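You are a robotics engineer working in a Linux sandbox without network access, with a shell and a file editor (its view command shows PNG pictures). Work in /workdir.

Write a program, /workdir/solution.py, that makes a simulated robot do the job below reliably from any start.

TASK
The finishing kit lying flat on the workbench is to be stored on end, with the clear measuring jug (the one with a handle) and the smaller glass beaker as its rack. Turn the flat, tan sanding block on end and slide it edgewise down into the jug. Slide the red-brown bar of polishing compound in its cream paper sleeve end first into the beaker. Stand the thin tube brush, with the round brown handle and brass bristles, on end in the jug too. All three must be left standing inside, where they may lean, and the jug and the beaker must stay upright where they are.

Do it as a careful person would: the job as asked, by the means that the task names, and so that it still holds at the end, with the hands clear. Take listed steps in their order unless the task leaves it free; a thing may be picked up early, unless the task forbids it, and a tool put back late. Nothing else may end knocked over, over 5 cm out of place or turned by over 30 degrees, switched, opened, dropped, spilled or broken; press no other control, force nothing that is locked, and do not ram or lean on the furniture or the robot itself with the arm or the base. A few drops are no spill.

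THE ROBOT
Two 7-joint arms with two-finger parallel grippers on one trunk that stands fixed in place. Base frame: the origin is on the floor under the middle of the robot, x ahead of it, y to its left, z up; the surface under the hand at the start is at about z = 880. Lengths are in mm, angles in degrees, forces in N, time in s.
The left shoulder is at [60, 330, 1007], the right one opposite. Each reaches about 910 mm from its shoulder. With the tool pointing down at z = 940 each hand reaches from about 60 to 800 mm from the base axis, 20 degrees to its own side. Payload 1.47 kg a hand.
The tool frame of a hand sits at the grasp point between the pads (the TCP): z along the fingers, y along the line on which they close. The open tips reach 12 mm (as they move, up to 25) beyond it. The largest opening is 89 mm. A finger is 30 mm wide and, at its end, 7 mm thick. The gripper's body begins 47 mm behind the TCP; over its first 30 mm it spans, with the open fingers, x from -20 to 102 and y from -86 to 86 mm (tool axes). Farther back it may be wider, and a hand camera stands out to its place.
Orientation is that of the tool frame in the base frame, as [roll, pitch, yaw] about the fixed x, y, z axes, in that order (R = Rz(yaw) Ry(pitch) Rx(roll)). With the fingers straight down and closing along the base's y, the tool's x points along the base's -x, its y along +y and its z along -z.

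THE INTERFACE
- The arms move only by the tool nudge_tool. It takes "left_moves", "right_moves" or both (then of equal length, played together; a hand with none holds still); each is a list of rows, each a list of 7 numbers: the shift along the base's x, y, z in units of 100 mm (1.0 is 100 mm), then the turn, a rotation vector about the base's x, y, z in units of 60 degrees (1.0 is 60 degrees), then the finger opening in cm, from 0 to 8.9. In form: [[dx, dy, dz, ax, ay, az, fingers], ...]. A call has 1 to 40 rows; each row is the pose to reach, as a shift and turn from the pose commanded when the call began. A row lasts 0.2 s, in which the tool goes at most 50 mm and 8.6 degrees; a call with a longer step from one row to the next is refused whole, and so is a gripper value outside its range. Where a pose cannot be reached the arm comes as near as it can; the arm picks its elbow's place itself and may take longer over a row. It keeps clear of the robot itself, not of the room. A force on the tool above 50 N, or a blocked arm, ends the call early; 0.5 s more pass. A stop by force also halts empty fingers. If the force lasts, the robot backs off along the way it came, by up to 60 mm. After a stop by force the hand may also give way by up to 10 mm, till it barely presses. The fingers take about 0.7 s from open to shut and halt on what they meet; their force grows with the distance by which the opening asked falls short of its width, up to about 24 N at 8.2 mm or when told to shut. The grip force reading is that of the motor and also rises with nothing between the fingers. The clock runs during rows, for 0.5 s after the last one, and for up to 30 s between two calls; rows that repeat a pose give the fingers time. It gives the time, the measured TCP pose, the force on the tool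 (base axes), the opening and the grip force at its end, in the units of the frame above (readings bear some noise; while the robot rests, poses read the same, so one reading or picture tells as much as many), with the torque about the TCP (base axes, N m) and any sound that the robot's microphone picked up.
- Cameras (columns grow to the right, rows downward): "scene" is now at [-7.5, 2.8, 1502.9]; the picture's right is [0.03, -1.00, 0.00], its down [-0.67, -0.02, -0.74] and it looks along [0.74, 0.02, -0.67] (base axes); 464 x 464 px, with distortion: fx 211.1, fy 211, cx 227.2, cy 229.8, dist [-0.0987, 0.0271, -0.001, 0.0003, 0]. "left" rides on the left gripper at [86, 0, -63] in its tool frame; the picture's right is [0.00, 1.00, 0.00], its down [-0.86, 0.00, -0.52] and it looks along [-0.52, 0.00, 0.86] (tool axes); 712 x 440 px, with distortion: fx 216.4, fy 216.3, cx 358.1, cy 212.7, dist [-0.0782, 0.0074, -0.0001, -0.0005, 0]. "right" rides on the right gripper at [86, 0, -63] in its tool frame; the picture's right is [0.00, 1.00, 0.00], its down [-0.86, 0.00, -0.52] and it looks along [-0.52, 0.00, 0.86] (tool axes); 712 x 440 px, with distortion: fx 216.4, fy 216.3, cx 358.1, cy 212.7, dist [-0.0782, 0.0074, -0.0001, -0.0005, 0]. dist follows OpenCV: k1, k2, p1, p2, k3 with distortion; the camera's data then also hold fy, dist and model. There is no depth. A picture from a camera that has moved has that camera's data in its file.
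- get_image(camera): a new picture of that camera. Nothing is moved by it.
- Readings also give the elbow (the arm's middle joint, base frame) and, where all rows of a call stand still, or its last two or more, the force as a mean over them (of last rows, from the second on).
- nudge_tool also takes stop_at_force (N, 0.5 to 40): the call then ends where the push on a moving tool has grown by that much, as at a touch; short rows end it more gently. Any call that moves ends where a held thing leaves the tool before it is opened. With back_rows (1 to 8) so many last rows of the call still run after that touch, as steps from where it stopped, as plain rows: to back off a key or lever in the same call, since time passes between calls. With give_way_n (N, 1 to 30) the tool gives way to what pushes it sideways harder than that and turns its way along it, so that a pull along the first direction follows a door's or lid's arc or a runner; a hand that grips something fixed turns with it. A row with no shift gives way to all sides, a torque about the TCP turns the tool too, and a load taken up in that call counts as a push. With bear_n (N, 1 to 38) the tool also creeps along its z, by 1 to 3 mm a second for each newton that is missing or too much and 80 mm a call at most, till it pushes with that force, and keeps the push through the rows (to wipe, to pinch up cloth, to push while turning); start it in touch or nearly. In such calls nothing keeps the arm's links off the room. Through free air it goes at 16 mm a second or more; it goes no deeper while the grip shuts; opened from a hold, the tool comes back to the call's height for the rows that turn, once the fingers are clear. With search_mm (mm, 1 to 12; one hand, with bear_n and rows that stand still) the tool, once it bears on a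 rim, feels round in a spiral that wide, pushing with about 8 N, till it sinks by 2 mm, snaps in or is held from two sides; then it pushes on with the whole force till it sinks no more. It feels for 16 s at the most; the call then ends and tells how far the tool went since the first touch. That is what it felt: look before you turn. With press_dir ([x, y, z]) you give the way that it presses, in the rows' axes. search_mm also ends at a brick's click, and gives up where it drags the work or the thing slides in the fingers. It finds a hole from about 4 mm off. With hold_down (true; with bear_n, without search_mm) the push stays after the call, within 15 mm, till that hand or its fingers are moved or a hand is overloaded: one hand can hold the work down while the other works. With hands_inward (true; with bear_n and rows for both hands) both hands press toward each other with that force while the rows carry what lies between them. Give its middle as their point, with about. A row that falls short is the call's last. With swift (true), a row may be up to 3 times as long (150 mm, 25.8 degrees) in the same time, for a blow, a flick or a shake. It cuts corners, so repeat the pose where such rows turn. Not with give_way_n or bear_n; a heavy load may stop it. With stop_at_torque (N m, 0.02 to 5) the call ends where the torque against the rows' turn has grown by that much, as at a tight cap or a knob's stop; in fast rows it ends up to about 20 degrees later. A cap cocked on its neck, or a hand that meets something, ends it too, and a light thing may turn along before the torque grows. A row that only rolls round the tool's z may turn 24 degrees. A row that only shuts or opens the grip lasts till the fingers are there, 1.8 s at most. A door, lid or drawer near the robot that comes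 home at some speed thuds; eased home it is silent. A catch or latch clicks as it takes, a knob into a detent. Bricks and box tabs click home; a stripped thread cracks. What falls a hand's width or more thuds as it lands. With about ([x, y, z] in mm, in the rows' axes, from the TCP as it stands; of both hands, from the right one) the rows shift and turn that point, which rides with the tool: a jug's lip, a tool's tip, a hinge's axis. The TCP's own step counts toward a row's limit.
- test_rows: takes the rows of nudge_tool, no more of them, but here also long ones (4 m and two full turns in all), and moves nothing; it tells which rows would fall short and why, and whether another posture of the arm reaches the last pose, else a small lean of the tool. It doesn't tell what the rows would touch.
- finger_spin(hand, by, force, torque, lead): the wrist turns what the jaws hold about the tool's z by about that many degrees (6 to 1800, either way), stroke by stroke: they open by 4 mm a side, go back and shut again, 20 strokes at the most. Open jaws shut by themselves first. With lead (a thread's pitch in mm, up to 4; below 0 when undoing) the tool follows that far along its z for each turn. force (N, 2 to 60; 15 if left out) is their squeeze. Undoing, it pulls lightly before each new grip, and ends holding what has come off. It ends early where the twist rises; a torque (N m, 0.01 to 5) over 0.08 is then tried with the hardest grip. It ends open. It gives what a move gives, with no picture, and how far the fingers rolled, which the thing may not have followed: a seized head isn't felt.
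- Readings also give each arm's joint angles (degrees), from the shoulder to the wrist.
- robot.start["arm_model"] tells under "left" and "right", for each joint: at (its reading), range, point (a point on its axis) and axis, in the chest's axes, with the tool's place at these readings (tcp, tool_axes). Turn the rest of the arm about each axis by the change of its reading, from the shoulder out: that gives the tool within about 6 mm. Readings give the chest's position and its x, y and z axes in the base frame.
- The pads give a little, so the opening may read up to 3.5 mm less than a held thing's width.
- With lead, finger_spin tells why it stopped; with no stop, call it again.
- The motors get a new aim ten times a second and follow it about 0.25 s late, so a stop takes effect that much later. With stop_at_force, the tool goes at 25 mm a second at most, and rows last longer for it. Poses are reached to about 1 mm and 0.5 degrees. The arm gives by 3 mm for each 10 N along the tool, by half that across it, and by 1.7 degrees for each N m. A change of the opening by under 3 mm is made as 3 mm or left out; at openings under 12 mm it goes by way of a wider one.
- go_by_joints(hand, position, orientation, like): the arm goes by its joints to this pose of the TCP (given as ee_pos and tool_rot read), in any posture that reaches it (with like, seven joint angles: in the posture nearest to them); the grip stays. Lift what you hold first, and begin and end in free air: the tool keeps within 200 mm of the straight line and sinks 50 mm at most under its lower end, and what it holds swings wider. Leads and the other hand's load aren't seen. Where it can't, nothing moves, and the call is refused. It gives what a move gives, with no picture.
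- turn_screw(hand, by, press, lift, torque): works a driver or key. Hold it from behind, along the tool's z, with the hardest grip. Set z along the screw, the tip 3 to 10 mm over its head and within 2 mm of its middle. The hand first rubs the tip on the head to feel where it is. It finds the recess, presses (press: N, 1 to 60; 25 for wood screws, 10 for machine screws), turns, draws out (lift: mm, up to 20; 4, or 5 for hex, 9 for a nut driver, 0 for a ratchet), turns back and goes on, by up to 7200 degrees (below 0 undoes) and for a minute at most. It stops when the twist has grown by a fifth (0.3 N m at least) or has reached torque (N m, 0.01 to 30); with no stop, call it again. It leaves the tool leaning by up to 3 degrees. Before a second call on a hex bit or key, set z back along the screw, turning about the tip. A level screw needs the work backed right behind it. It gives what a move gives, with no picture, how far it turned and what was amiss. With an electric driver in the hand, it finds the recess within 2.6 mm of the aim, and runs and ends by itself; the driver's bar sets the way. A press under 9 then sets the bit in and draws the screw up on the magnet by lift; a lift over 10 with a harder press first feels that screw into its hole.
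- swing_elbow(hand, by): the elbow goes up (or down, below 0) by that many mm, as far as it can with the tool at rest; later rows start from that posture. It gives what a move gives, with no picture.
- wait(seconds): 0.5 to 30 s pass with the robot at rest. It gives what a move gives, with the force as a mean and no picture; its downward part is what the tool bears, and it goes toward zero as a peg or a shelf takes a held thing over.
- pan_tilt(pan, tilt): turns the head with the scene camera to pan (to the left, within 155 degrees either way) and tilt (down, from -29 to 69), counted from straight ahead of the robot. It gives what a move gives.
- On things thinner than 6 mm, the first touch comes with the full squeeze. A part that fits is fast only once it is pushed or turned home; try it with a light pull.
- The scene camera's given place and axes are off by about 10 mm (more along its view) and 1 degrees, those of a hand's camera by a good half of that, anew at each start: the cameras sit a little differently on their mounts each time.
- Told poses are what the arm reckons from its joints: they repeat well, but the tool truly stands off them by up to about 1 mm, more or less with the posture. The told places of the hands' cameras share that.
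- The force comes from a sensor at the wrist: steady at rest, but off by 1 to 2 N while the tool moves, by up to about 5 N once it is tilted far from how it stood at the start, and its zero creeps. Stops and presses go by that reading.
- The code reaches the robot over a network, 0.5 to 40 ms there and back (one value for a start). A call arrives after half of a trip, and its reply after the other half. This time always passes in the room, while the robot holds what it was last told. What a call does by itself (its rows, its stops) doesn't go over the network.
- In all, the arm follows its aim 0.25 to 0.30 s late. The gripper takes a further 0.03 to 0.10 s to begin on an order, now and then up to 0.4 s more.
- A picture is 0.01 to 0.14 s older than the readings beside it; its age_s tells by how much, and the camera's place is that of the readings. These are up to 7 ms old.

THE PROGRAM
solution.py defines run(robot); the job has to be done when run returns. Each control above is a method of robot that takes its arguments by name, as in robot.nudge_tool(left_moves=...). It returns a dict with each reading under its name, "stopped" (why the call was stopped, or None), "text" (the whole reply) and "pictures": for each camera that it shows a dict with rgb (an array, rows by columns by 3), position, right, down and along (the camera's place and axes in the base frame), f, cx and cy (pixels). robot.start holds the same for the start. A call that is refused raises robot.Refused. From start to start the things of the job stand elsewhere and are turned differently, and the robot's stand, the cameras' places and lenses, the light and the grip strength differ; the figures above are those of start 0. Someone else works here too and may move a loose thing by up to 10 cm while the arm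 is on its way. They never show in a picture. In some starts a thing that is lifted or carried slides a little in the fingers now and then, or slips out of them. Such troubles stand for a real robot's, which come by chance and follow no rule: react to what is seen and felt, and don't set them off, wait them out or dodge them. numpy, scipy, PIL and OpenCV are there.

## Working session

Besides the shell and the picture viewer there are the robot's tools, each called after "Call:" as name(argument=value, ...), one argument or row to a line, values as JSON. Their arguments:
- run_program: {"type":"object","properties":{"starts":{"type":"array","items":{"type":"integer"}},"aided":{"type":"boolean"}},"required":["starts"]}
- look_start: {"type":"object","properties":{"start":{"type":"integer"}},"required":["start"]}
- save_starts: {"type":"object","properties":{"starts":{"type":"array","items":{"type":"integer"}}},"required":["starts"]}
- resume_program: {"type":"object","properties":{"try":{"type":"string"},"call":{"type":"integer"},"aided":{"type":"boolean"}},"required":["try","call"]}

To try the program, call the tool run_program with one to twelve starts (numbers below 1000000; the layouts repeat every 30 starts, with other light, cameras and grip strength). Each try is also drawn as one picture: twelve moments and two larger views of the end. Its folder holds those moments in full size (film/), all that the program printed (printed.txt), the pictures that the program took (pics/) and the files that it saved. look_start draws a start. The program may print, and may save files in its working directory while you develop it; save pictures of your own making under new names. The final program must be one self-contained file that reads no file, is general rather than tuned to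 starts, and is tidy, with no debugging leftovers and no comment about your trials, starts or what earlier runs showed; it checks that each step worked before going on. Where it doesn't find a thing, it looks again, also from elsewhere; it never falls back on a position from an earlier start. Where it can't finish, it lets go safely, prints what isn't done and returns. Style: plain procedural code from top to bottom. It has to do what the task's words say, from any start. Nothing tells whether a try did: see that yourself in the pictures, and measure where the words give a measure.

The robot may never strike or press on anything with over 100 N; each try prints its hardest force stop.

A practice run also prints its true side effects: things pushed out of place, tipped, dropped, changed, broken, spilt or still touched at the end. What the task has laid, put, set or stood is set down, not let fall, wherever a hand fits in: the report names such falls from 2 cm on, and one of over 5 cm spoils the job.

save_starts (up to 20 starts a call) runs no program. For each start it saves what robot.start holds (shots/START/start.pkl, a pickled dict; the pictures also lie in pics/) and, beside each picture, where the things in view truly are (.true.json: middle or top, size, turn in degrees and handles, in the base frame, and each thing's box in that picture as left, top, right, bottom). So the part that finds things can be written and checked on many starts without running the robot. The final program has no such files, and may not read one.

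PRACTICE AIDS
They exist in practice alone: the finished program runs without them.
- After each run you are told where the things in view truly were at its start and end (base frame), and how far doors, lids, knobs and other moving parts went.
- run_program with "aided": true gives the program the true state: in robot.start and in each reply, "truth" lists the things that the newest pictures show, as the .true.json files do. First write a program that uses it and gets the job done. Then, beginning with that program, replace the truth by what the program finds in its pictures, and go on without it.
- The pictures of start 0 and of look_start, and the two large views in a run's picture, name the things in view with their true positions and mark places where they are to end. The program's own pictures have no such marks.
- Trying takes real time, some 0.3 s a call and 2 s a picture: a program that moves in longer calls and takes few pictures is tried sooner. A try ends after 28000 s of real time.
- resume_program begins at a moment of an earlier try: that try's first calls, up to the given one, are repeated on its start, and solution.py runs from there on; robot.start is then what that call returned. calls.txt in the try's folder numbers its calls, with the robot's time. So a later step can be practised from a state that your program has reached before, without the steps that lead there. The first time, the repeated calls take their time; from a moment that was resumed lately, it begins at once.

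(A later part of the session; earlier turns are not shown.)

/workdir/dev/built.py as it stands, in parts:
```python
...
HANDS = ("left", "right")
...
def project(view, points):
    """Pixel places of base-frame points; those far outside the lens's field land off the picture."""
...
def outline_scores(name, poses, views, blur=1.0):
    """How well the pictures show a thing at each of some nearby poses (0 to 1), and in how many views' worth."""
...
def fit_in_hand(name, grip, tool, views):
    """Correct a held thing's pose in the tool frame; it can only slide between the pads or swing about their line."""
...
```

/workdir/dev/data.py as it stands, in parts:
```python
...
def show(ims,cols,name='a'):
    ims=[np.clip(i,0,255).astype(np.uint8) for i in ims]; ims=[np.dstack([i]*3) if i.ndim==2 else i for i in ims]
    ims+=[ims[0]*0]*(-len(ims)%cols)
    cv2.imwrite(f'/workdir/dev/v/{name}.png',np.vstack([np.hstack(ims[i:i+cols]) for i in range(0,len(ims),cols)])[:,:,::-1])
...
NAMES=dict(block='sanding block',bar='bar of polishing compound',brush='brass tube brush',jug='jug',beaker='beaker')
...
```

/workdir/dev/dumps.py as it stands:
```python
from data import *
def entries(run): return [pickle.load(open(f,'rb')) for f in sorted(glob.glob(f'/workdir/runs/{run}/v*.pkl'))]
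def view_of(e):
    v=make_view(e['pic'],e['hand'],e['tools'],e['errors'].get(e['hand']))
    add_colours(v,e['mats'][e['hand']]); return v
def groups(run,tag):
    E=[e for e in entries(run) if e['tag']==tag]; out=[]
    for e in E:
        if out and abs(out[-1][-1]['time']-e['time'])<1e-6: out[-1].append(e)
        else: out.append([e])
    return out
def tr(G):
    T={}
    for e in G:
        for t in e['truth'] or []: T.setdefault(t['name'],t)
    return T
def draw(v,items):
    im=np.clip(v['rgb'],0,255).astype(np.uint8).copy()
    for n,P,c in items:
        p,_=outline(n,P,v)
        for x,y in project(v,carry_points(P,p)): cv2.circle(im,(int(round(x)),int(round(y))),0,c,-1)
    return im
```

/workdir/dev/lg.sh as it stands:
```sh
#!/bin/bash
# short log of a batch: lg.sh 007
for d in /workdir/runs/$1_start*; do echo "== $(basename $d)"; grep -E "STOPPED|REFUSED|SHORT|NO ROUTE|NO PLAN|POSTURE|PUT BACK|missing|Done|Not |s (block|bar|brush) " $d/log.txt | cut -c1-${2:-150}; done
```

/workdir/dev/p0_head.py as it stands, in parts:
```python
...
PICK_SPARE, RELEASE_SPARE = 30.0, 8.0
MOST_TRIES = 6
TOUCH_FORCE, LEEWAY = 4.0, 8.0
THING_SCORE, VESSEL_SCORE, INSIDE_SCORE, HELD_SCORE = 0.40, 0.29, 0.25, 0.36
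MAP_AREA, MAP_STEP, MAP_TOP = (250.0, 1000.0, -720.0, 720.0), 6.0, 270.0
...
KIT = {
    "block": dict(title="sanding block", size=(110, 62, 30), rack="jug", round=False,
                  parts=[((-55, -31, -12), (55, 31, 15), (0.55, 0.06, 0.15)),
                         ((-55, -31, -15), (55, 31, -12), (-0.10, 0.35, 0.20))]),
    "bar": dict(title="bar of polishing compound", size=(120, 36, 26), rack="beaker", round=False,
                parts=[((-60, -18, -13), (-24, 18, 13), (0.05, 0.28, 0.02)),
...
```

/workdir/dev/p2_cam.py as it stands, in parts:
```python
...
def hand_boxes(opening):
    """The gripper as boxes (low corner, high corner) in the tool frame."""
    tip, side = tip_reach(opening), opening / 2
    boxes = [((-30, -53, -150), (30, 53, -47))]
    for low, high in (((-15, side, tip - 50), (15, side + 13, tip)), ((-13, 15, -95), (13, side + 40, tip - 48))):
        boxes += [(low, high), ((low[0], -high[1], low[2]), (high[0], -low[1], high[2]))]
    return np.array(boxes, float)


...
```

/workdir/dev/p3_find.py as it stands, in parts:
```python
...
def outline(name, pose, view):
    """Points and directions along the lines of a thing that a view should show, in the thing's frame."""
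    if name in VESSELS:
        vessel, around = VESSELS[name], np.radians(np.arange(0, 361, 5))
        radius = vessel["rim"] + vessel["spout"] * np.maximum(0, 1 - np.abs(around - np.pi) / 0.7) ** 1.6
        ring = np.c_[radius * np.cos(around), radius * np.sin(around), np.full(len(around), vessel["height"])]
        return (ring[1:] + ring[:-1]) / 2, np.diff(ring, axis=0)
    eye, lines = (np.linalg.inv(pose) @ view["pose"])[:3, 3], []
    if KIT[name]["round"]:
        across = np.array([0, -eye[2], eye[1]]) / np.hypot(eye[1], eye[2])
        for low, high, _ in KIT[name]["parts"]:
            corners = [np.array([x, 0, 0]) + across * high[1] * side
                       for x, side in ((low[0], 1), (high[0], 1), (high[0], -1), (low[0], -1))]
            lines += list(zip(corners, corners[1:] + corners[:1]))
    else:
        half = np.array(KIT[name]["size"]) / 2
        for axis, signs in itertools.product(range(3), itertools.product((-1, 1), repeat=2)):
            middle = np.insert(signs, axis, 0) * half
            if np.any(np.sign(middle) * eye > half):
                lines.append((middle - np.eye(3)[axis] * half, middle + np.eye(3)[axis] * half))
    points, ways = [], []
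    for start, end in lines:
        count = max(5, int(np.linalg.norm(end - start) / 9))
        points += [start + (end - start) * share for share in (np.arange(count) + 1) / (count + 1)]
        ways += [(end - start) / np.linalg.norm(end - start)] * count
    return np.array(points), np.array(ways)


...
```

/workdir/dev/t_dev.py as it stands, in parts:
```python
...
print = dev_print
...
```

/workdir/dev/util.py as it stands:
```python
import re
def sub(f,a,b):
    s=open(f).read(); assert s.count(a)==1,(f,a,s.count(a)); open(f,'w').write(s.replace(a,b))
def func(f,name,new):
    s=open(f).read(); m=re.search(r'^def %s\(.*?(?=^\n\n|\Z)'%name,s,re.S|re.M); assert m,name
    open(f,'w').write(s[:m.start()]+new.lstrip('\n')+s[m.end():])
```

```bash
cd /workdir/dev; ./lg.sh 007 130
```

```text
== 007_start60
15s block right stage 3.9 -10 80 [ 545. -270.] [ 494. -330.] [-28.   0.  11.]
72s block right store 3.8 10 10 [ 494. -330.] [ 641. -101.] [-61.   2.  -0.]
129s bar left store 3.8 10 -80 [612. 392.] [437. 273.] [-58.  -0.  16.]
   STOPPED nudge_tool stopped in row 5 (left hand): the held thing left the tool; the commanded pose is now the measured one
170s bar left store 4.6 10 -80 [618. 400.] [437. 273.] [-58.   0. -16.]
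   STOPPED go_by_joints stopped (left hand): the held thing left the tool; the commanded pose is now the measured one
   SHORT left 299.0
223s bar left store 3.6 0 90 [586. 374.] [436. 273.] [-54.   0.  14.]
291s brush left store 4.8 0 90 [514. 164.] [623. -74.] [-78.   0.  19.]
Done: all three things stand in their vessels.
== 007_start64
16s block right stage 3.8 30 -60 [ 503. -224.] [ 484. -220.] [-33.  -0.  13.]
74s block right store 3.1 10 10 [ 484. -220.] [ 640. -201.] [-61.   2.  -0.]
   POSTURE OFF left [ 59.  51. -92.  -8. -21. -21.  75.] [ 41.  12.  -3. 134.  -9. -46.   6.]
135s bar left store 3.7 10 -80 [447.  50.] [568. 108.] [-58.  -0.  16.]
198s brush right store 6.4 0 -90 [ 474. -107.] [ 623. -174.] [-72.  -0.  19.]
Done: all three things stand in their vessels.
== 007_start71
16s block right stage 3.4 0 90 [ 481. -149.] [ 484. -260.] [-38.   0.   8.]
77s block right store 3.1 -10 -10 [ 484. -260.] [ 648. -305.] [-61.  -2.  -0.]
160s survey {'jug': 'standing', 'beaker': 'standing', 'block': 'missing', 'bar': 'loose', 'brush': 'loose'}
203s survey {'jug': 'standing', 'beaker': 'standing', 'block': 'missing', 'bar': 'loose', 'brush': 'loose'}
250s survey {'jug': 'standing', 'beaker': 'standing', 'block': 'missing', 'bar': 'loose', 'brush': 'loose'}
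295s survey {'jug': 'standing', 'beaker': 'standing', 'block': 'missing', 'bar': 'loose', 'brush': 'loose'}
343s survey {'jug': 'standing', 'beaker': 'standing', 'block': 'missing', 'bar': 'loose', 'brush': 'loose'}
389s survey {'jug': 'standing', 'beaker': 'standing', 'block': 'missing', 'bar': 'loose', 'brush': 'loose'}
389s bar left store 3.4 0 90 [511. 401.] [466.  75.] [-54.   0.  14.]
498s survey {'jug': 'standing', 'beaker': 'standing', 'block': 'missing', 'bar': 'stored', 'brush': 'loose'}
498s brush left store 3.6 0 90 [616. 146.] [ 665. -278.] [-78.   0.  19.]
   POSTURE OFF left [-13.   7.  46. -10.  42.  -3. -75.] [ 45.  45.  -0.  66.   0. -20.   0.]
611s survey {'jug': 'standing', 'beaker': 'standing', 'block': 'missing', 'bar': 'stored', 'brush': 'stored'}
Not done: the sanding block was not seen in the jug or on the bench.
== 007_start72
18s block right stage 4.0 0 90 [ 513. -309.] [ 532. -310.] [-38.   0.   8.]
54s block right stage 4.1 -10 80 [ 528. -381.] [ 542. -360.] [-28.   0.  11.]
107s block right store 3.9 20 20 [ 542. -360.] [ 673. -193.] [-62.   4.  -0.]
   POSTURE OFF left [ 54.  46. -86.  -8. -15. -22.  69.] [ 39.  16.  -6. 128. -17. -45.  11.]
166s bar left store 3.5 0 90 [508.  -4.] [552. 157.] [-54.   0.  14.]
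   PUT BACK bar
228s bar left store 3.6 10 -80 [533. -49.] [551. 157.] [-58.  -0.  16.]
   PUT BACK bar
284s bar left store 3.7 -10 80 [533. -51.] [551. 157.] [-58.   0.  16.]
   PUT BACK bar
342s bar left store 3.5 0 90 [532. -50.] [551. 156.] [-54.   0. -14.]
   PUT BACK bar
410s bar left store 3.6 10 -80 [533. -50.] [551. 157.] [-58.   0. -16.]
   PUT BACK bar
468s bar left store 4.0 20 -70 [531. -50.] [552. 156.] [-61.  -0.  18.]
   PUT BACK bar
528s brush left store 5.5 10 -80 [561.  94.] [ 656. -166.] [-76.  -0.  22.]
   REFUSED go_by_joints it found no way there; nothing moved left [ 23.  32.   8.  67.  46.  57. -39.] [array([  19.,   43.,    3.
   REFUSED go_by_joints it found no way there; nothing moved left [27. 21. 13. 82. 91. 19. 80.] [array([ 27.,  32.,   2.,  66.,  5
Not done: the bar of polishing compound is not in the beaker.
== 007_start73
17s block right stage 3.4 0 90 [598. -27.] [ 572. -370.] [-38.   0.   8.]
86s block right store 2.5 0 0 [ 572. -370.] [ 562. -188.] [-59.   0.   0.]
143s bar left store 3.6 0 90 [539. 332.] [502.  89.] [-54.   0.  14.]
217s brush left store 3.6 0 90 [617. 160.] [ 573. -158.] [-78.   0.  19.]
Done: all three things stand in their vessels.
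== 007_start78
16s block right stage 3.5 0 90 [ 495. -350.] [ 532. -220.] [-38.   0.   8.]
75s block right store 3.3 10 10 [ 532. -220.] [ 673. -324.] [-61.  -2.   0.]
131s bar left store 3.9 0 90 [640. 357.] [635. 130.] [-54.   0.  14.]
193s brush right store 2.2 0 -90 [592. -22.] [ 673. -292.] [-78.  -0.  19.]
Done: all three things stand in their vessels.
== 007_start88
16s block right stage 3.1 0 90 [ 493. -351.] [ 484. -370.] [-38.   0.   8.]
   REFUSED go_by_joints it found no way there; nothing moved left [-42. -88.  80. 134. -29. -45. 109.] [array([ -7., -50.,  38., 1
   POSTURE OFF left [  61.   96.  -28.   -6. -110.   88.   37.] [-42. -88.  80. 134. -29. -45. 109.]
81s block right store 2.5 0 0 [ 484. -370.] [ 516. -191.] [-59.   0.   0.]
   STOPPED nudge_tool stopped in row 5 (right hand): the held thing left the tool; the commanded pose is now the measured one
109s block right stage 2.7 40 -50 [ 588. -389.] [ 564. -370.] [-37.   9.   0.]
165s block right store 2.4 0 0 [ 564. -370.] [ 515. -191.] [-59.  -0.  -0.]
   STOPPED nudge_tool stopped in row 4 (right hand): the held thing left the tool; the commanded pose is now the measured one
196s block right store 2.9 10 10 [ 572. -376.] [ 515. -191.] [-61.  -2.   0.]
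264s bar left store 3.6 0 90 [451. 319.] [610. 231.] [-54.   0.  14.]
   STOPPED nudge_tool stopped in row 5 (left hand): the held thing left the tool; the commanded pose is now the measured one
298s bar left store 3.8 10 -80 [451. 333.] [609. 231.] [-58.  -0.  16.]
368s brush right store 3.1 0 -90 [500.  12.] [ 491. -170.] [-78.  -0.  19.]
   NO ROUTE left [-11.9 -39.8  11.8 127.8 -10.1  65.6  35.7] [  -3.   48.   20.   53.   62.  104. -102.]
   REFUSED go_by_joints it found no way there; nothing moved left [  4.  28.  13.  42.  46. 105. -75.] [array([ -3.,  -6.,  11.,  
   POSTURE OFF left [-22.  11.  59.   2. -38.  -8.  13.] [  4.  28.  13.  42.  46. 105. -75.]
   PUT BACK brush
442s brush right store 2.9 0 -90 [574.  41.] [ 492. -170.] [-78.  -0.  19.]
Done: all three things stand in their vessels.
== 007_start89
15s block right stage 3.6 -10 80 [488. -98.] [ 484. -120.] [-28.   0.  11.]
   STOPPED nudge_tool stopped in row 2 (right hand): the held thing left the tool; the commanded pose is now the measured one
75s block right store 3.2 10 10 [ 484. -120.] [ 640. -151.] [-61.   2.  -0.]
   NO PLAN block
   NO PLAN block
   NO PLAN block
   NO PLAN block
   NO PLAN block
330s bar left store 3.6 0 90 [418. 379.] [609. 240.] [-54.   0.  14.]
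   NO PLAN brush
   NO PLAN brush
   NO PLAN brush
   NO PLAN brush
573s survey {'jug': 'standing', 'beaker': 'standing', 'block': 'loose', 'bar': 'stored', 'brush': 'missing'}
   NO PLAN brush
651s survey {'jug': 'standing', 'beaker': 'standing', 'block': 'loose', 'bar': 'stored', 'brush': 'missing'}
Not done: the sanding block is not in the jug; the tube brush was not seen in the jug or on the bench.
```

```bash
cd /workdir/runs; awk '/166s bar/,/284s bar/' 007_start72/log.txt | cut -c1-120 | head -40; echo; grep -h -E "rack |in hand" 00[67]_start*/log.txt | awk '{printf "%s | ", $0; if (NR%4==0) print ""}' | sed 's/  */ /g' | cut -c1-200 | head -30
```

```text
166s bar left store 3.5 0 90 [508.  -4.] [552. 157.] [-54.   0.  14.]
     bar [0.26, 0.18, 0.3, 0.69]
   again bar 0.69 1.9
   feel 70.2 of 70.0 [0.1, -0.2, 0.3]
   grip 35.9 20.5 [ 0.3  0.6 -0.6]
   in hand 0.45 [-3.6  0.   0.7] -4.2
     beaker [0.4, 0.3, 0.33, 0.27]
   rack 0.4 [-145.7 -135.4   -0. ]
   PUT BACK bar
   feel 69.3 of 79.0 [0.3, -0.5, 0.4]
     jug [0.54, 0.14, 0.16, 0.54]
     beaker [0.61, 0.26, 0.23, 0.61]
     inside block 0.45
     inside bar 0.0
     bar [0.64, 0.19, 0.17, 0.27]
     bar [0.24, 0.17, 0.23, 0.22]
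     bar [0.64, 0.19, 0.17, 0.27]
     bar [0.41, 0.18, 0.25, 0.2]
     brush [0.57, 0.36, 0.3, 0.28]
228s survey {'jug': 'standing', 'beaker': 'standing', 'block': 'stored', 'bar': 'loose', 'brush': 'loose'}
228s bar left store 3.6 10 -80 [533. -49.] [551. 157.] [-58.  -0.  16.]
     bar [0.28, 0.21, 0.26, 0.69]
   again bar 0.69 0.6
   feel 70.0 of 70.0 [0.3, -0.4, 0.5]
   grip 35.9 21.1 [0.1 0.3 0.7]
   PUT BACK bar
   feel 69.0 of 79.0 [0.3, -0.4, 0.4]
     jug [0.56, 0.15, 0.16, 0.56]
     beaker [0.62, 0.26, 0.23, 0.65]
     inside block 0.48
     inside bar 0.0
     bar [0.65, 0.28, 0.18, 0.16]
     bar [0.25, 0.22, 0.21, 0.34]
     bar [0.65, 0.28, 0.18, 0.16]
     bar [0.4, 0.25, 0.18, 0.21]
     brush [0.56, 0.36, 0.3, 0.27]
284s survey {'jug': 'standing', 'beaker': 'standing', 'block': 'stored', 'bar': 'loose', 'brush': 'loose'}
284s bar left store 3.7 -10 80 [533. -51.] [551. 157.] [-58.   0.  16.]

 in hand 0.49 [0. 4.2 0.8] [-1.3 0. 0. ] | in hand 0.47 [-1.6 -0.4 -0.8] [0. 0. 0.] | rack 0.36 [-2.2 1.1 0. ] | in hand 0.52 [ 0.9 0.9 -0.9] [ 0.3 -0.3 -0. ] | 
 rack 0.33 [-113.8 4. -0. ] | in hand 0.6 [-1.1 1.1 -2. ] [ 0.9 0.8 -0. ] | rack 0.4 [-1.2 -1.1 0. ] | in hand 0.47 [0.9 0.2 0.1] [ 0.4 -1.6 0. ] | 
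 in hand 0.53 [-1.1 -0.3 -0.4] [ 0. -0. -0.] | rack 0.45 [ 0.7 -0.7 0. ] | in hand 0.53 [-0.9 -0.9 1.7] [ 0.5 -0.5 0. ] | rack 0.3 [-0.4 -1.6 0. ] | 
 in hand 0.47 [-0.9 -0.2 -3.5] [-0. 0. -0.] | rack 0.26 [-0.5 -1.3 0. ] | in hand 0.56 [-0.2 0.6 1.7] [-0.3 -0.1 -0. ] | in hand 0.45 [-0.1 -0. 0.9] [-0.2 0.9 -0. ] | 
 rack 0.43 [-0.2 0.3 0. ] | in hand 0.49 [ 0.2 -0.7 3.6] [-0.4 -0.1 -0. ] | rack 0.41 [-0.2 -1.5 0. ] | in hand 0.53 [-0.1 -0.3 -6.1] [ 0.4 -0.1 0. ] | 
 rack 0.38 [ 1.6 2. -0. ] | in hand 0.46 [-0.3 -1. -0.1] [ 0.7 -0.2 0. ] | in hand 0.54 [-0.7 -0.2 -6.1] [ 0.4 -1.6 -0. ] | rack 0.36 [-0.4 3. -0. ] | 
 in hand 0.45 [ 1.2 -4.5 1.2] [-2.9 -0.8 0. ] | rack 0.5 [-0.2 0.8 -0. ] | in hand 0.56 [-0.1 0.4 -1. ] [-0. -0. -0.] | rack 0.42 [ 0.3 -0.5 -0. ] | 
 in hand 0.48 [-5.4 0. 2.3] -0.6 | in hand 0.45 [-0.7 0.1 0. ] 0.0 | rack 0.41 [-0.4 -0.5 0. ] | in hand 0.53 [ 3.5 0. -1.6] -0.2 | 
 rack 0.39 [0.1 1.5 0. ] | in hand 0.55 [-4. -0. 1.] -0.8 | rack 0.37 [0.2 0.2 0. ] | in hand 0.58 [ 0.3 -0. 2.6] -0.9 | 
 in hand 0.42 [-0.9 -0.6 0. ] 0.0 | rack 0.39 [-0. -0.1 0. ] | in hand 0.54 [1. 0. 3.9] -1.9 | rack 0.46 [-0.9 -0.9 0. ] | 
 in hand 0.45 [-4.8 0. -2. ] 1.2 | rack 0.36 [ -60.3 -193.4 -0. ] | in hand 0.48 [-4.9 -0. -2.1] 2.1 | rack 0.37 [ 0.1 1.6 -0. ] | 
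 in hand 0.38 [-1.5 0. -2.9] -1.6 | in hand 0.47 [ 0.2 1.4 -0. ] 1.2 | rack 0.39 [ 0.1 1. -0. ] | in hand 0.57 [-2.1 0. -0.3] -7.0 | 
 rack 0.4 [153.3 43. 0. ] | in hand 0.46 [-1.9 0. 0.5] -6.3 | rack 0.38 [ 0. -0.5 0. ] | in hand 0.59 [-2.8 0. 0.2] -2.3 | 
 rack 0.34 [0.6 0.2 0. ] | in hand 0.49 [-8.2 0. 5.9] 0.5 | in hand 0.44 [-1.2 -0.6 0. ] -0.4 | rack 0.45 [1. 1.2 0. ] | 
 in hand 0.45 [-3.6 0. 0.7] -4.2 | rack 0.4 [-145.7 -135.4 -0. ] | in hand 0.44 [ 9. -0. 5.4] -48.0 | rack 0.4 [-155.4 -130.5 -0. ] | 
 in hand 0.53 [-1. -0. 0.5] -1.1 | rack 0.41 [-0.1 -0.9 0. ] | in hand 0.56 [0.5 0. 1.2] 0.0 | in hand 0.53 [-0.6 0.5 0. ] 0.7 | 
 rack 0.4 [-0.2 0.3 -0. ] | in hand 0.23 [-11.7 -0. -11.7] -39.6 | rack 0.64 [-0.4 -0.8 0. ] | in hand 0.16 [-8.5 0. 1.1] -59.0 | 
 rack 0.65 [-0.7 -0.8 -0. ] | in hand 0.14 [ 7.4 0. -7.2] -54.0 | rack 0.61 [-0.4 -0.6 0. ] | in hand 0.63 [ 0. -0. -0.4] 0.0 | 
 rack 0.42 [1.3 0.8 0. ] | in hand 0.54 [-2.3 0. -2.6] -0.8 | in hand 0.51 [-2.4 0.7 -0. ] 0.4 | rack 0.46 [-1.5 1.7 0. ] | 
 in hand 0.48 [ 2.8 0. -0.3] -0.8 | rack 0.47 [-0.5 0.3 0. ] | in hand 0.57 [1.4 0. 0.7] -1.6 | rack 0.5 [-0.7 -0.3 -0. ] | 
 in hand 0.57 [-1.4 0. -1.5] -0.8 | in hand 0.47 [-0.6 1.7 0. ] 0.6 | in hand 0.39 [-2. -0.5 -0. ] 0.7 | rack 0.4 [-1.8 1. 0. ] | 
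 in hand 0.48 [-2.2 0. 0.6] -1.1 | rack 0.51 [-0.4 2.4 -0. ] | in hand 0.57 [-5.3 -0. 9.1] 13.6 | rack 0.35 [ 200.9 -128.5 0. ] | 
 in hand 0.52 [-1.7 -0. -1. ] 0.3 | rack 0.43 [-0.8 1.2 0. ] | in hand 0.56 [-1.9 0. -0.7] 1.8 | in hand 0.63 [-4.3 0. -1.9] -3.2 | 
 rack 0.48 [ 0.4 -0.2 -0. ] | 
```

```bash
cd /workdir/dev; grep -l "in hand 0.23" ../runs/007*/log.txt; cat > /tmp/a.py <<'E'
from dumps import *
import sys
run=sys.argv[1]; name=sys.argv[2]
E=[e for e in entries(run) if e['tag']=='hover' and e['name']==name][-4:]
ims=[]
for e in E:
    v=view_of(e); h=e['move']['hand']; tool=e['tools'][HANDS.index(h)][0]
    P=tool@e['move']['grip']
    im=draw(v,[(name,P,(255,0,255))]); im[v['sight']<.5]=im[v['sight']<.5]//2
    c=project(v,P[:3,3][None])[0].astype(int); x=np.clip(c[0]-150,0,412); y=np.clip(c[1]-150,0,140)
    ims.append(im[y:y+300,x:x+300])
show(ims,4)
E
cp /tmp/a.py thov.py; python thov.py $(basename $(dirname $(grep -l "in hand 0.23" ../runs/007*/log.txt))) brush
```

```text
../runs/007_start73/log.txt
```

View /workdir/dev/v/a.png

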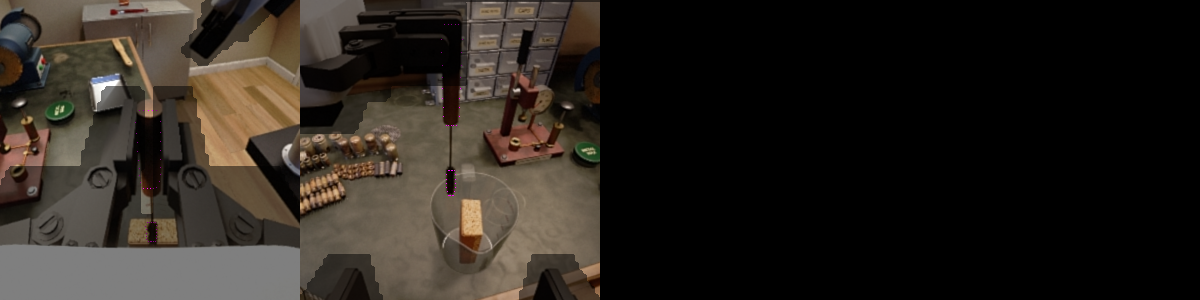

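```bash
cd /workdir/dev; grep -B6 -A12 "in hand 0.23" ../runs/007_start73/log.txt | grep -v "^     " | cut -c1-110; python thov.py 007_start73 bar
```

```text
143s survey {'jug': 'standing', 'beaker': 'standing', 'block': 'stored', 'bar': 'loose', 'brush': 'loose'}
143s bar left store 3.6 0 90 [539. 332.] [502.  89.] [-54.   0.  14.]
   again bar 0.67 3.5
   feel 70.1 of 70.0 [-0.3, 0.7, 0.7]
   grip 36.1 27.7 [-1.  -0.1 -0.1]
   in hand 0.23 [-11.7  -0.  -11.7] -39.6
   rack 0.64 [-0.4 -0.8  0. ]
   in hand 0.16 [-8.5  0.   1.1] -59.0
   rack 0.65 [-0.7 -0.8 -0. ]
   in hand 0.14 [ 7.4  0.  -7.2] -54.0
   rack 0.61 [-0.4 -0.6  0. ]
   feel 114.0 of 116.0 [-0.1, -0.8, -1.1]
```

View /workdir/dev/v/a.png

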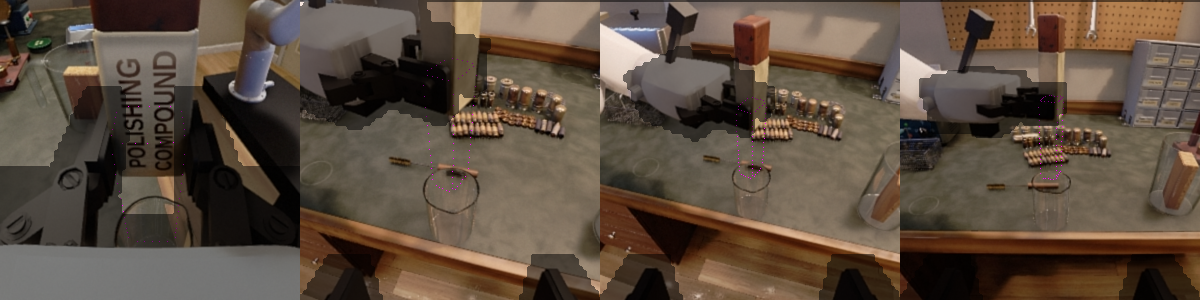

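```bash
cd /workdir/dev; cat > /tmp/a.py <<'E'
from dumps import *
E=[e for e in entries('007_start73') if e.get('name')=='bar' and e['tag'] in('pre','down','hover')]
ims=[]
for e in E:
    t=tr([e]).get(NAMES['bar']); print(e['tag'],e['hand'],round(e['time'],1),t and (t.get('centre'),t.get('yaw')), e['tools'][0][0][:3,3].round())
    if e['tag']=='hover': continue
    v=view_of(e); m=e['move']; tool=e['tools'][0][0]
    P=m['pose'] if e['tag']=='pre' else tool@m['grip']
    im=draw(v,[('bar',P,(255,0,255))])
    c=project(v,P[:3,3][None])[0].astype(int); x=np.clip(c[0]-150,0,412); y=np.clip(c[1]-150,0,140)
    ims.append(im[y:y+300,x:x+300])
show(ims,3)
E
python /tmp/a.py 2>&1 || (cp /tmp/a.py a.py; python a.py); ls ../runs/007_start73 | grep -v pkl; grep -n "" ../runs/007_start73/calls.txt | sed -n '88,104p' | cut -c1-150
```

```text
Traceback (most recent call last):
  File "/tmp/a.py", line 1, in <module>
    from dumps import *
ModuleNotFoundError: No module named 'dumps'
pre left 156.0 ([538.0, 332.0, 893.0], 48.0) [575. 372. 977.]
pre right 156.0 ([538.0, 332.0, 893.0], 48.0) [575. 372. 977.]
hover left 169.6 ([502.0, 89.0, 1144.0], -8.0) [ 506.  102. 1105.]
hover right 174.3 ([502.0, 89.0, 1144.0], -17.0) [ 506.  102. 1105.]
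hover right 176.1 ([502.0, 89.0, 1144.0], -16.0) [ 506.  102. 1105.]
hover right 180.3 ([502.0, 89.0, 1144.0], -17.0) [ 506.  102. 1105.]
down right 191.2 ([501.0, 89.0, 1030.0], -25.0) [505. 102. 991.]
calls.txt
film
film.png
log.txt
pics
printed.txt
solution.py
88:88 143.3 s get_image
89:89 153.4 s nudge_tool
90:90 154.6 s go_by_joints
91:91 156.0 s go_by_joints
92:92 156.1 s get_image
93:93 156.1 s get_image
94:94 157.5 s nudge_tool
95:95 161.1 s nudge_tool
96:96 162.6 s nudge_tool
97:97 164.2 s nudge_tool
98:98 167.8 s go_by_joints
99:99 169.6 s go_by_joints
100:100 169.6 s get_image
101:101 172.0 s go_by_joints
102:102 174.3 s go_by_joints
103:103 174.3 s get_image
104:104 176.1 s go_by_joints
```

View /workdir/dev/v/a.png

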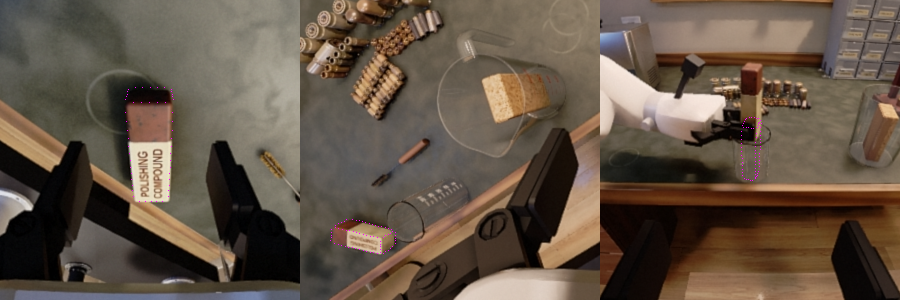

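```bash
cd /workdir/runs; python - <<'E'
import glob,re
for f in sorted(glob.glob('007*/log.txt')):
    cur=None; out=[]
    for l in open(f):
        m=re.match(r'\d+s (block|bar|brush) \w+ (\w+)',l)
        if m: cur=m.group(1)[:2]+m.group(2)[2]; k=0
        m=re.match(r'\s+feel ([\d.]+) of ([\d.]+) \[(.*)\]',l)
        if m:
            k+=1
            if k>1: out.append('%s %.0f/%.1f'%(cur,float(m.group(2))-9-float(m.group(1)),float(m.group(3).split(',')[2])))
    print(f[4:11],' | '.join(out))
E
cat 007_start73/printed.txt | tail -5; sed -n 110,118p 007_start73/calls.txt
```

```text
start60 bla -4/0.5 | blo -1/0.5 | bao 1/0.2 | bro -0/0.0
start64 bla 2/0.6 | blo -1/0.4 | bao 1/1.5 | bro -2/0.6
start71 bla 0/0.3 | blo 1/0.4 | bao 2/0.1 | bro -4/1.5
start72 bla -8/-1.0 | blo -2/0.5 | bao 1/0.4 | bao 1/0.4 | bao 0/0.4 | bao -1/0.3 | bao -0/0.0 | bao -1/0.6 | bro -0/1.0
start73 bla 0/1.9 | blo -0/0.5 | bao -7/-1.1 | bro -4/-0.5
start78 bla -1/0.0 | blo -2/0.1 | bao 2/0.0 | bro 0/0.7
start88 bla 0/0.2 | bla -1/0.3 | blo -2/0.5 | bao -3/0.4 | bro -1/1.1 | bro -1/1.5
start89 bla 51/0.1 | bao 1/-0.1
110 191.2 s nudge_tool
111 191.3 s get_image
112 192.9 s nudge_tool
113 195.1 s nudge_tool
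114 197.5 s go_by_joints
115 199.8 s go_by_joints
116 202.1 s go_by_joints
117 203.6 s go_by_joints
118 205.0 s go_by_joints
```

```bash
cd /workdir/dev
cat > thover.py <<'E'
from dumps import *
for run in sys.argv[1:]:
    E=[e for e in entries(run) if e['tag']=='hover']; G=[]
    for e in E:
        if e['hand']==e['move']['hand']: G.append([])
        G[-1].append(e)
    out=[]
    for g in G:
        n=g[0]['name']; m=g[0]['move']; tool=g[0]['tools'][HANDS.index(m['hand'])][0]
        t=tr(g).get(NAMES[n])
        if not t or len(g)<2: continue
        V=[view_of(e) for e in g[:2]]
        grip,sc=fit_in_hand(n,m['grip'],tool,V)
        out.append('%s %.2f plan%s fit%s'%(n[:3],sc,((tool@m['grip'])[:3,3]-t['centre']).round().astype(int),((tool@grip)[:3,3]-t['centre']).round().astype(int)))
    print(run[4:],' | '.join(out).replace('  ',' '))
E
python thover.py 007_start{60,64,71,72,73,78,88,89}
```

```text
start60 blo 0.48 plan[0 0 1] fit[ 2 -2 -5] | blo 0.43 plan[-1 -1 -1] fit[-1 -1 -2] | bar 0.53 plan[ 0 1 -2] fit[ 1 -1 1] | bru 0.54 plan[0 1 2] fit[ 0 -1 -1]
start64 blo 0.57 plan[1 0 1] fit[2 2 1] | blo 0.42 plan[ 0 -1 -1] fit[-1 -1 -2] | bar 0.55 plan[0 0 0] fit[1 1 1] | bru 0.49 plan[0 1 2] fit[ 0 1 -1]
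start71 blo 0.37 plan[0 0 1] fit[-1 2 1] | blo 0.48 plan[2 1 0] fit[1 1 0] | bar 0.58 plan[3 6 2] fit[1 0 0] | bru 0.59 plan[-1 3 -2] fit[ 2 0 -4]
start72 blo 0.48 plan[-2 2 1] fit[ 1 -2 -7] | blo 0.43 plan[0 0 2] fit[-1 0 0] | bar 0.39 plan[ 0 -1 0] fit[ 0 2 -3] | bar 0.58 plan[ 0 -1 0] fit[ 7 24 -13] | bru 0.53 plan[ 0 -1 3] fit[-1 0 2]
start73 blo 0.56 plan[-1 -1 1] fit[-1 0 1] | blo 0.53 plan[ 1 -1 0] fit[-1 0 -2] | bar 0.21 plan[ 0 -1 -93] fit[-10 -37 -59] | bru 0.62 plan[ 0 -1 -3] fit[ 0 -1 -4]
start78 blo 0.55 plan[ 0 -1 1] fit[ 0 -2 -2] | blo 0.53 plan[0 0 1] fit[-1 0 -1] | bar 0.47 plan[ 0 1 -2] fit[0 1 0] | bru 0.54 plan[0 1 0] fit[-1 2 1]
start88 blo 0.57 plan[0 1 2] fit[0 1 1] | blo 0.47 plan[ 1 2 -1] fit[ 4 3 -1] | blo 0.36 plan[ 0 -1 0] fit[ 0 -1 -3] | bar 0.46 plan[0 0 0] fit[0 1 2] | bru 0.55 plan[0 1 2] fit[ 0 -23  6] | bru 0.52 plan[1 1 1] fit[ 1 2 -1]
start89 blo 0.56 plan[0 0 1] fit[ 0 -2 -1] | bar 0.63 plan[-2 -1 4] fit[0 0 1]
```

```bash
cd /workdir/dev; cat > a.py <<'E'
from dumps import *
ims=[]
for run,idx in (('007_start72',0),('007_start72',3),('007_start88',4),('007_start60',0)):
    E=[e for e in entries(run) if e['tag']=='hover']; G=[]
    for e in E:
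        if e['hand']==e['move']['hand']: G.append([])
        G[-1].append(e)
    G=[g for g in G if len(g)>1 and tr(g).get(NAMES[g[0]['name']])]
    g=G[idx]; n=g[0]['name']; m=g[0]['move']; tool=g[0]['tools'][HANDS.index(m['hand'])][0]
    V=[view_of(e) for e in g[:2]]; grip,sc=fit_in_hand(n,m['grip'],tool,V)
    print(n,[[round(float(x[0]) if np.ndim(x) else float(x),2) for x in outline_scores(n,(tool@gg)[None],[v])] for gg in (m['grip'],grip) for v in V])
    for v in V:
        P=tool@m['grip']
        im=draw(v,[(n,P,(0,255,0)),(n,tool@grip,(255,0,255))]); im[v['sight']<.5]=im[v['sight']<.5]//2+40
        c=project(v,P[:3,3][None])[0].astype(int); w=150 if v['hand']==m['hand'] else 75
        x=np.clip(c[0]-w,0,712-2*w); y=np.clip(c[1]-w,0,440-2*w)
        ims.append(cv2.resize(im[y:y+2*w,x:x+2*w],(300,300),interpolation=cv2.INTER_NEAREST))
show(ims,4)
E
python a.py
```

```text
block [[0.2, 0.35], [0.0, 0.0], [0.59, 0.33], [0.0, 0.0]]
bar [[0.0, 0.0], [0.0, 0.0], [0.46, 0.45], [0.0, 0.0]]
brush [[0.19, 0.28], [0.0, 0.0], [0.48, 0.33], [0.0, 0.0]]
block [[0.24, 0.35], [0.0, 0.0], [0.58, 0.33], [0.0, 0.0]]
```

View /workdir/dev/v/a.png

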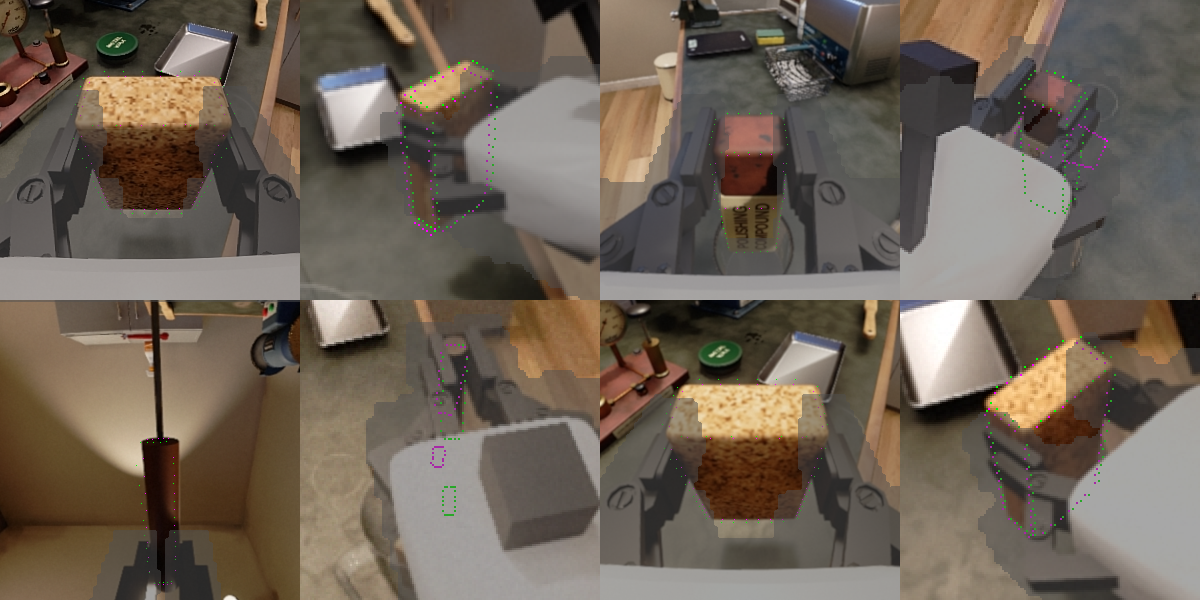

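```bash
cd /workdir/dev; python - <<'E'
from util import *
sub('p3_find.py','''        half = np.array(KIT[name]["size"]) / 2
        for axis, signs''','''        half = np.array(KIT[name]["size"]) / 2 - EDGE_ROUNDING
        for axis, signs''')
sub('p0_head.py','MOST_TRIES = 6\n','MOST_TRIES = 6\nEDGE_ROUNDING = 0.9\n')
sub('p2_cam.py','''    boxes = [((-30, -53, -150), (30, 53, -47))]''','''    boxes = [((-28, -53, -105), (30, 53, -47)), ((-42, -53, -300), (42, 53, -105)), ((72, -15, -102), (110, 15, -72))]''')
E
cat > thover.py <<'E'
from dumps import *
for run in sys.argv[1:]:
    E=[e for e in entries(run) if e['tag']=='hover']; G=[]
    for e in E:
        if e['hand']==e['move']['hand']: G.append([])
        G[-1].append(e)
    out=[]
    for g in G:
        n=g[0]['name']; m=g[0]['move']; tool=g[0]['tools'][HANDS.index(m['hand'])][0]
        t=tr(g).get(NAMES[n])
        if not t or len(g)<2: continue
        V=[view_of(e) for e in g[:2]]; P=tool@m['grip']; r=[]
        for W in (V,V[1:]):
            grip,sc=fit_in_hand(n,m['grip'],tool,W)
            r.append('%.2f/%.0f'%(sc,np.linalg.norm((tool@grip)[:3,3]-t['centre'])))
        out.append('%s p%.0f seen%.1f %s'%(n[:3],np.linalg.norm(P[:3,3]-t['centre']),outline_scores(n,P[None],V[1:])[1],' '.join(r)))
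    print(run[9:],' | '.join(out))
E
python thover.py 007_start{60,64,71,72,73,78,88,89}
```

```text
60 blo p1 seen0.0 0.50/2 0.49/11 | blo p2 seen0.8 0.46/1 0.44/2 | bar p2 seen0.5 0.56/2 0.56/2 | bru p2 seen0.7 0.54/2 0.54/2
64 blo p1 seen0.0 0.64/1 0.00/1 | blo p1 seen0.0 0.52/4 0.00/1 | bar p0 seen0.5 0.52/1 0.52/1 | bru p2 seen0.0 0.37/2 0.00/2
71 blo p1 seen0.0 0.47/33 0.00/1 | blo p2 seen0.0 0.50/2 0.00/2 | bar p7 seen0.6 0.61/1 0.61/1 | bru p4 seen0.7 0.59/4 0.59/4
72 blo p3 seen0.0 0.47/4 0.00/3 | blo p2 seen0.7 0.48/2 0.46/2 | bar p1 seen0.0 0.40/3 0.00/1 | bar p1 seen0.0 0.55/44 0.00/1 | bru p3 seen0.7 0.53/2 0.61/3
73 blo p2 seen0.5 0.59/1 0.59/1 | blo p1 seen0.8 0.55/1 0.57/1 | bar p93 seen0.6 0.27/93 0.15/57 | bru p3 seen0.7 0.62/4 0.62/4
78 blo p1 seen0.0 0.44/42 0.00/1 | blo p1 seen0.0 0.59/3 0.00/1 | bar p2 seen0.6 0.49/2 0.49/2 | bru p1 seen0.0 0.51/19 0.00/1
88 blo p2 seen0.5 0.64/1 0.64/1 | blo p2 seen0.5 0.53/2 0.57/5 | blo p1 seen0.8 0.37/2 0.42/2 | bar p1 seen0.5 0.46/1 0.55/2 | bru p2 seen0.0 0.55/24 0.00/2 | bru p2 seen0.7 0.52/2 0.65/2
89 blo p1 seen0.0 0.00/1 0.00/1 | bar p4 seen0.0 0.00/4 0.00/4
```

```bash
cd /workdir/runs; python - <<'E'
import glob,re,numpy as np
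R={}
for f in sorted(glob.glob('007*/log.txt')):
    L=open(f).read().split('\n'); first=True; cur={}
    for i,l in enumerate(L):
        m=re.match(r'     (\w+) \[(.*)\]',l)
        if m and not re.match(r'   (again|rack)',L[i+1]):
            s=sorted(map(float,m.group(2).split(',')))[::-1]
            if first: R.setdefault(m.group(1)+' first',[]).append((s[0],s[1]))
            else: cur.setdefault(m.group(1),[]).append(s[0])
        m=re.match(r'   again (\w+) ([\d.]+)',l)
        if m: R.setdefault(m.group(1)+' again',[]).append((float(m.group(2)),0))
        if 's survey' in l:
            first=False
            for n,v in cur.items():
                if "'%s': 'stored'"%n in l or ("'%s': 'missing'"%n in l): R.setdefault(n+' absent',[]).append((0,max(v)))
            cur={}
for k,v in sorted(R.items()):
    v=np.array(v); print(k,len(v),'true',np.sort(v[:,0])[:5],'false',np.sort(v[:,1])[::-1][:5])
E
```

```text
bar absent 2 true [0. 0.] false [0.44 0.44]
bar again 16 true [0.53 0.6  0.61 0.65 0.66] false [0. 0. 0. 0. 0.]
bar first 8 true [0.58 0.59 0.61 0.64 0.65] false [0.4  0.37 0.36 0.36 0.35]
beaker first 8 true [0.57 0.59 0.59 0.59 0.59] false [0.25 0.25 0.24 0.24 0.23]
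block absent 11 true [0. 0. 0. 0. 0.] false [0.53 0.53 0.53 0.53 0.52]
block again 20 true [0.29 0.47 0.49 0.51 0.52] false [0. 0. 0. 0. 0.]
block first 8 true [0.59 0.62 0.62 0.62 0.62] false [0.42 0.36 0.36 0.35 0.29]
brush absent 5 true [0. 0. 0. 0. 0.] false [0.4  0.31 0.31 0.3  0.3 ]
brush again 8 true [0.5  0.52 0.54 0.57 0.57] false [0. 0. 0. 0. 0.]
brush first 8 true [0.5  0.51 0.52 0.55 0.55] false [0.38 0.36 0.36 0.36 0.34]
jug first 8 true [0.44 0.45 0.47 0.52 0.54] false [0.23 0.22 0.22 0.21 0.2 ]
```

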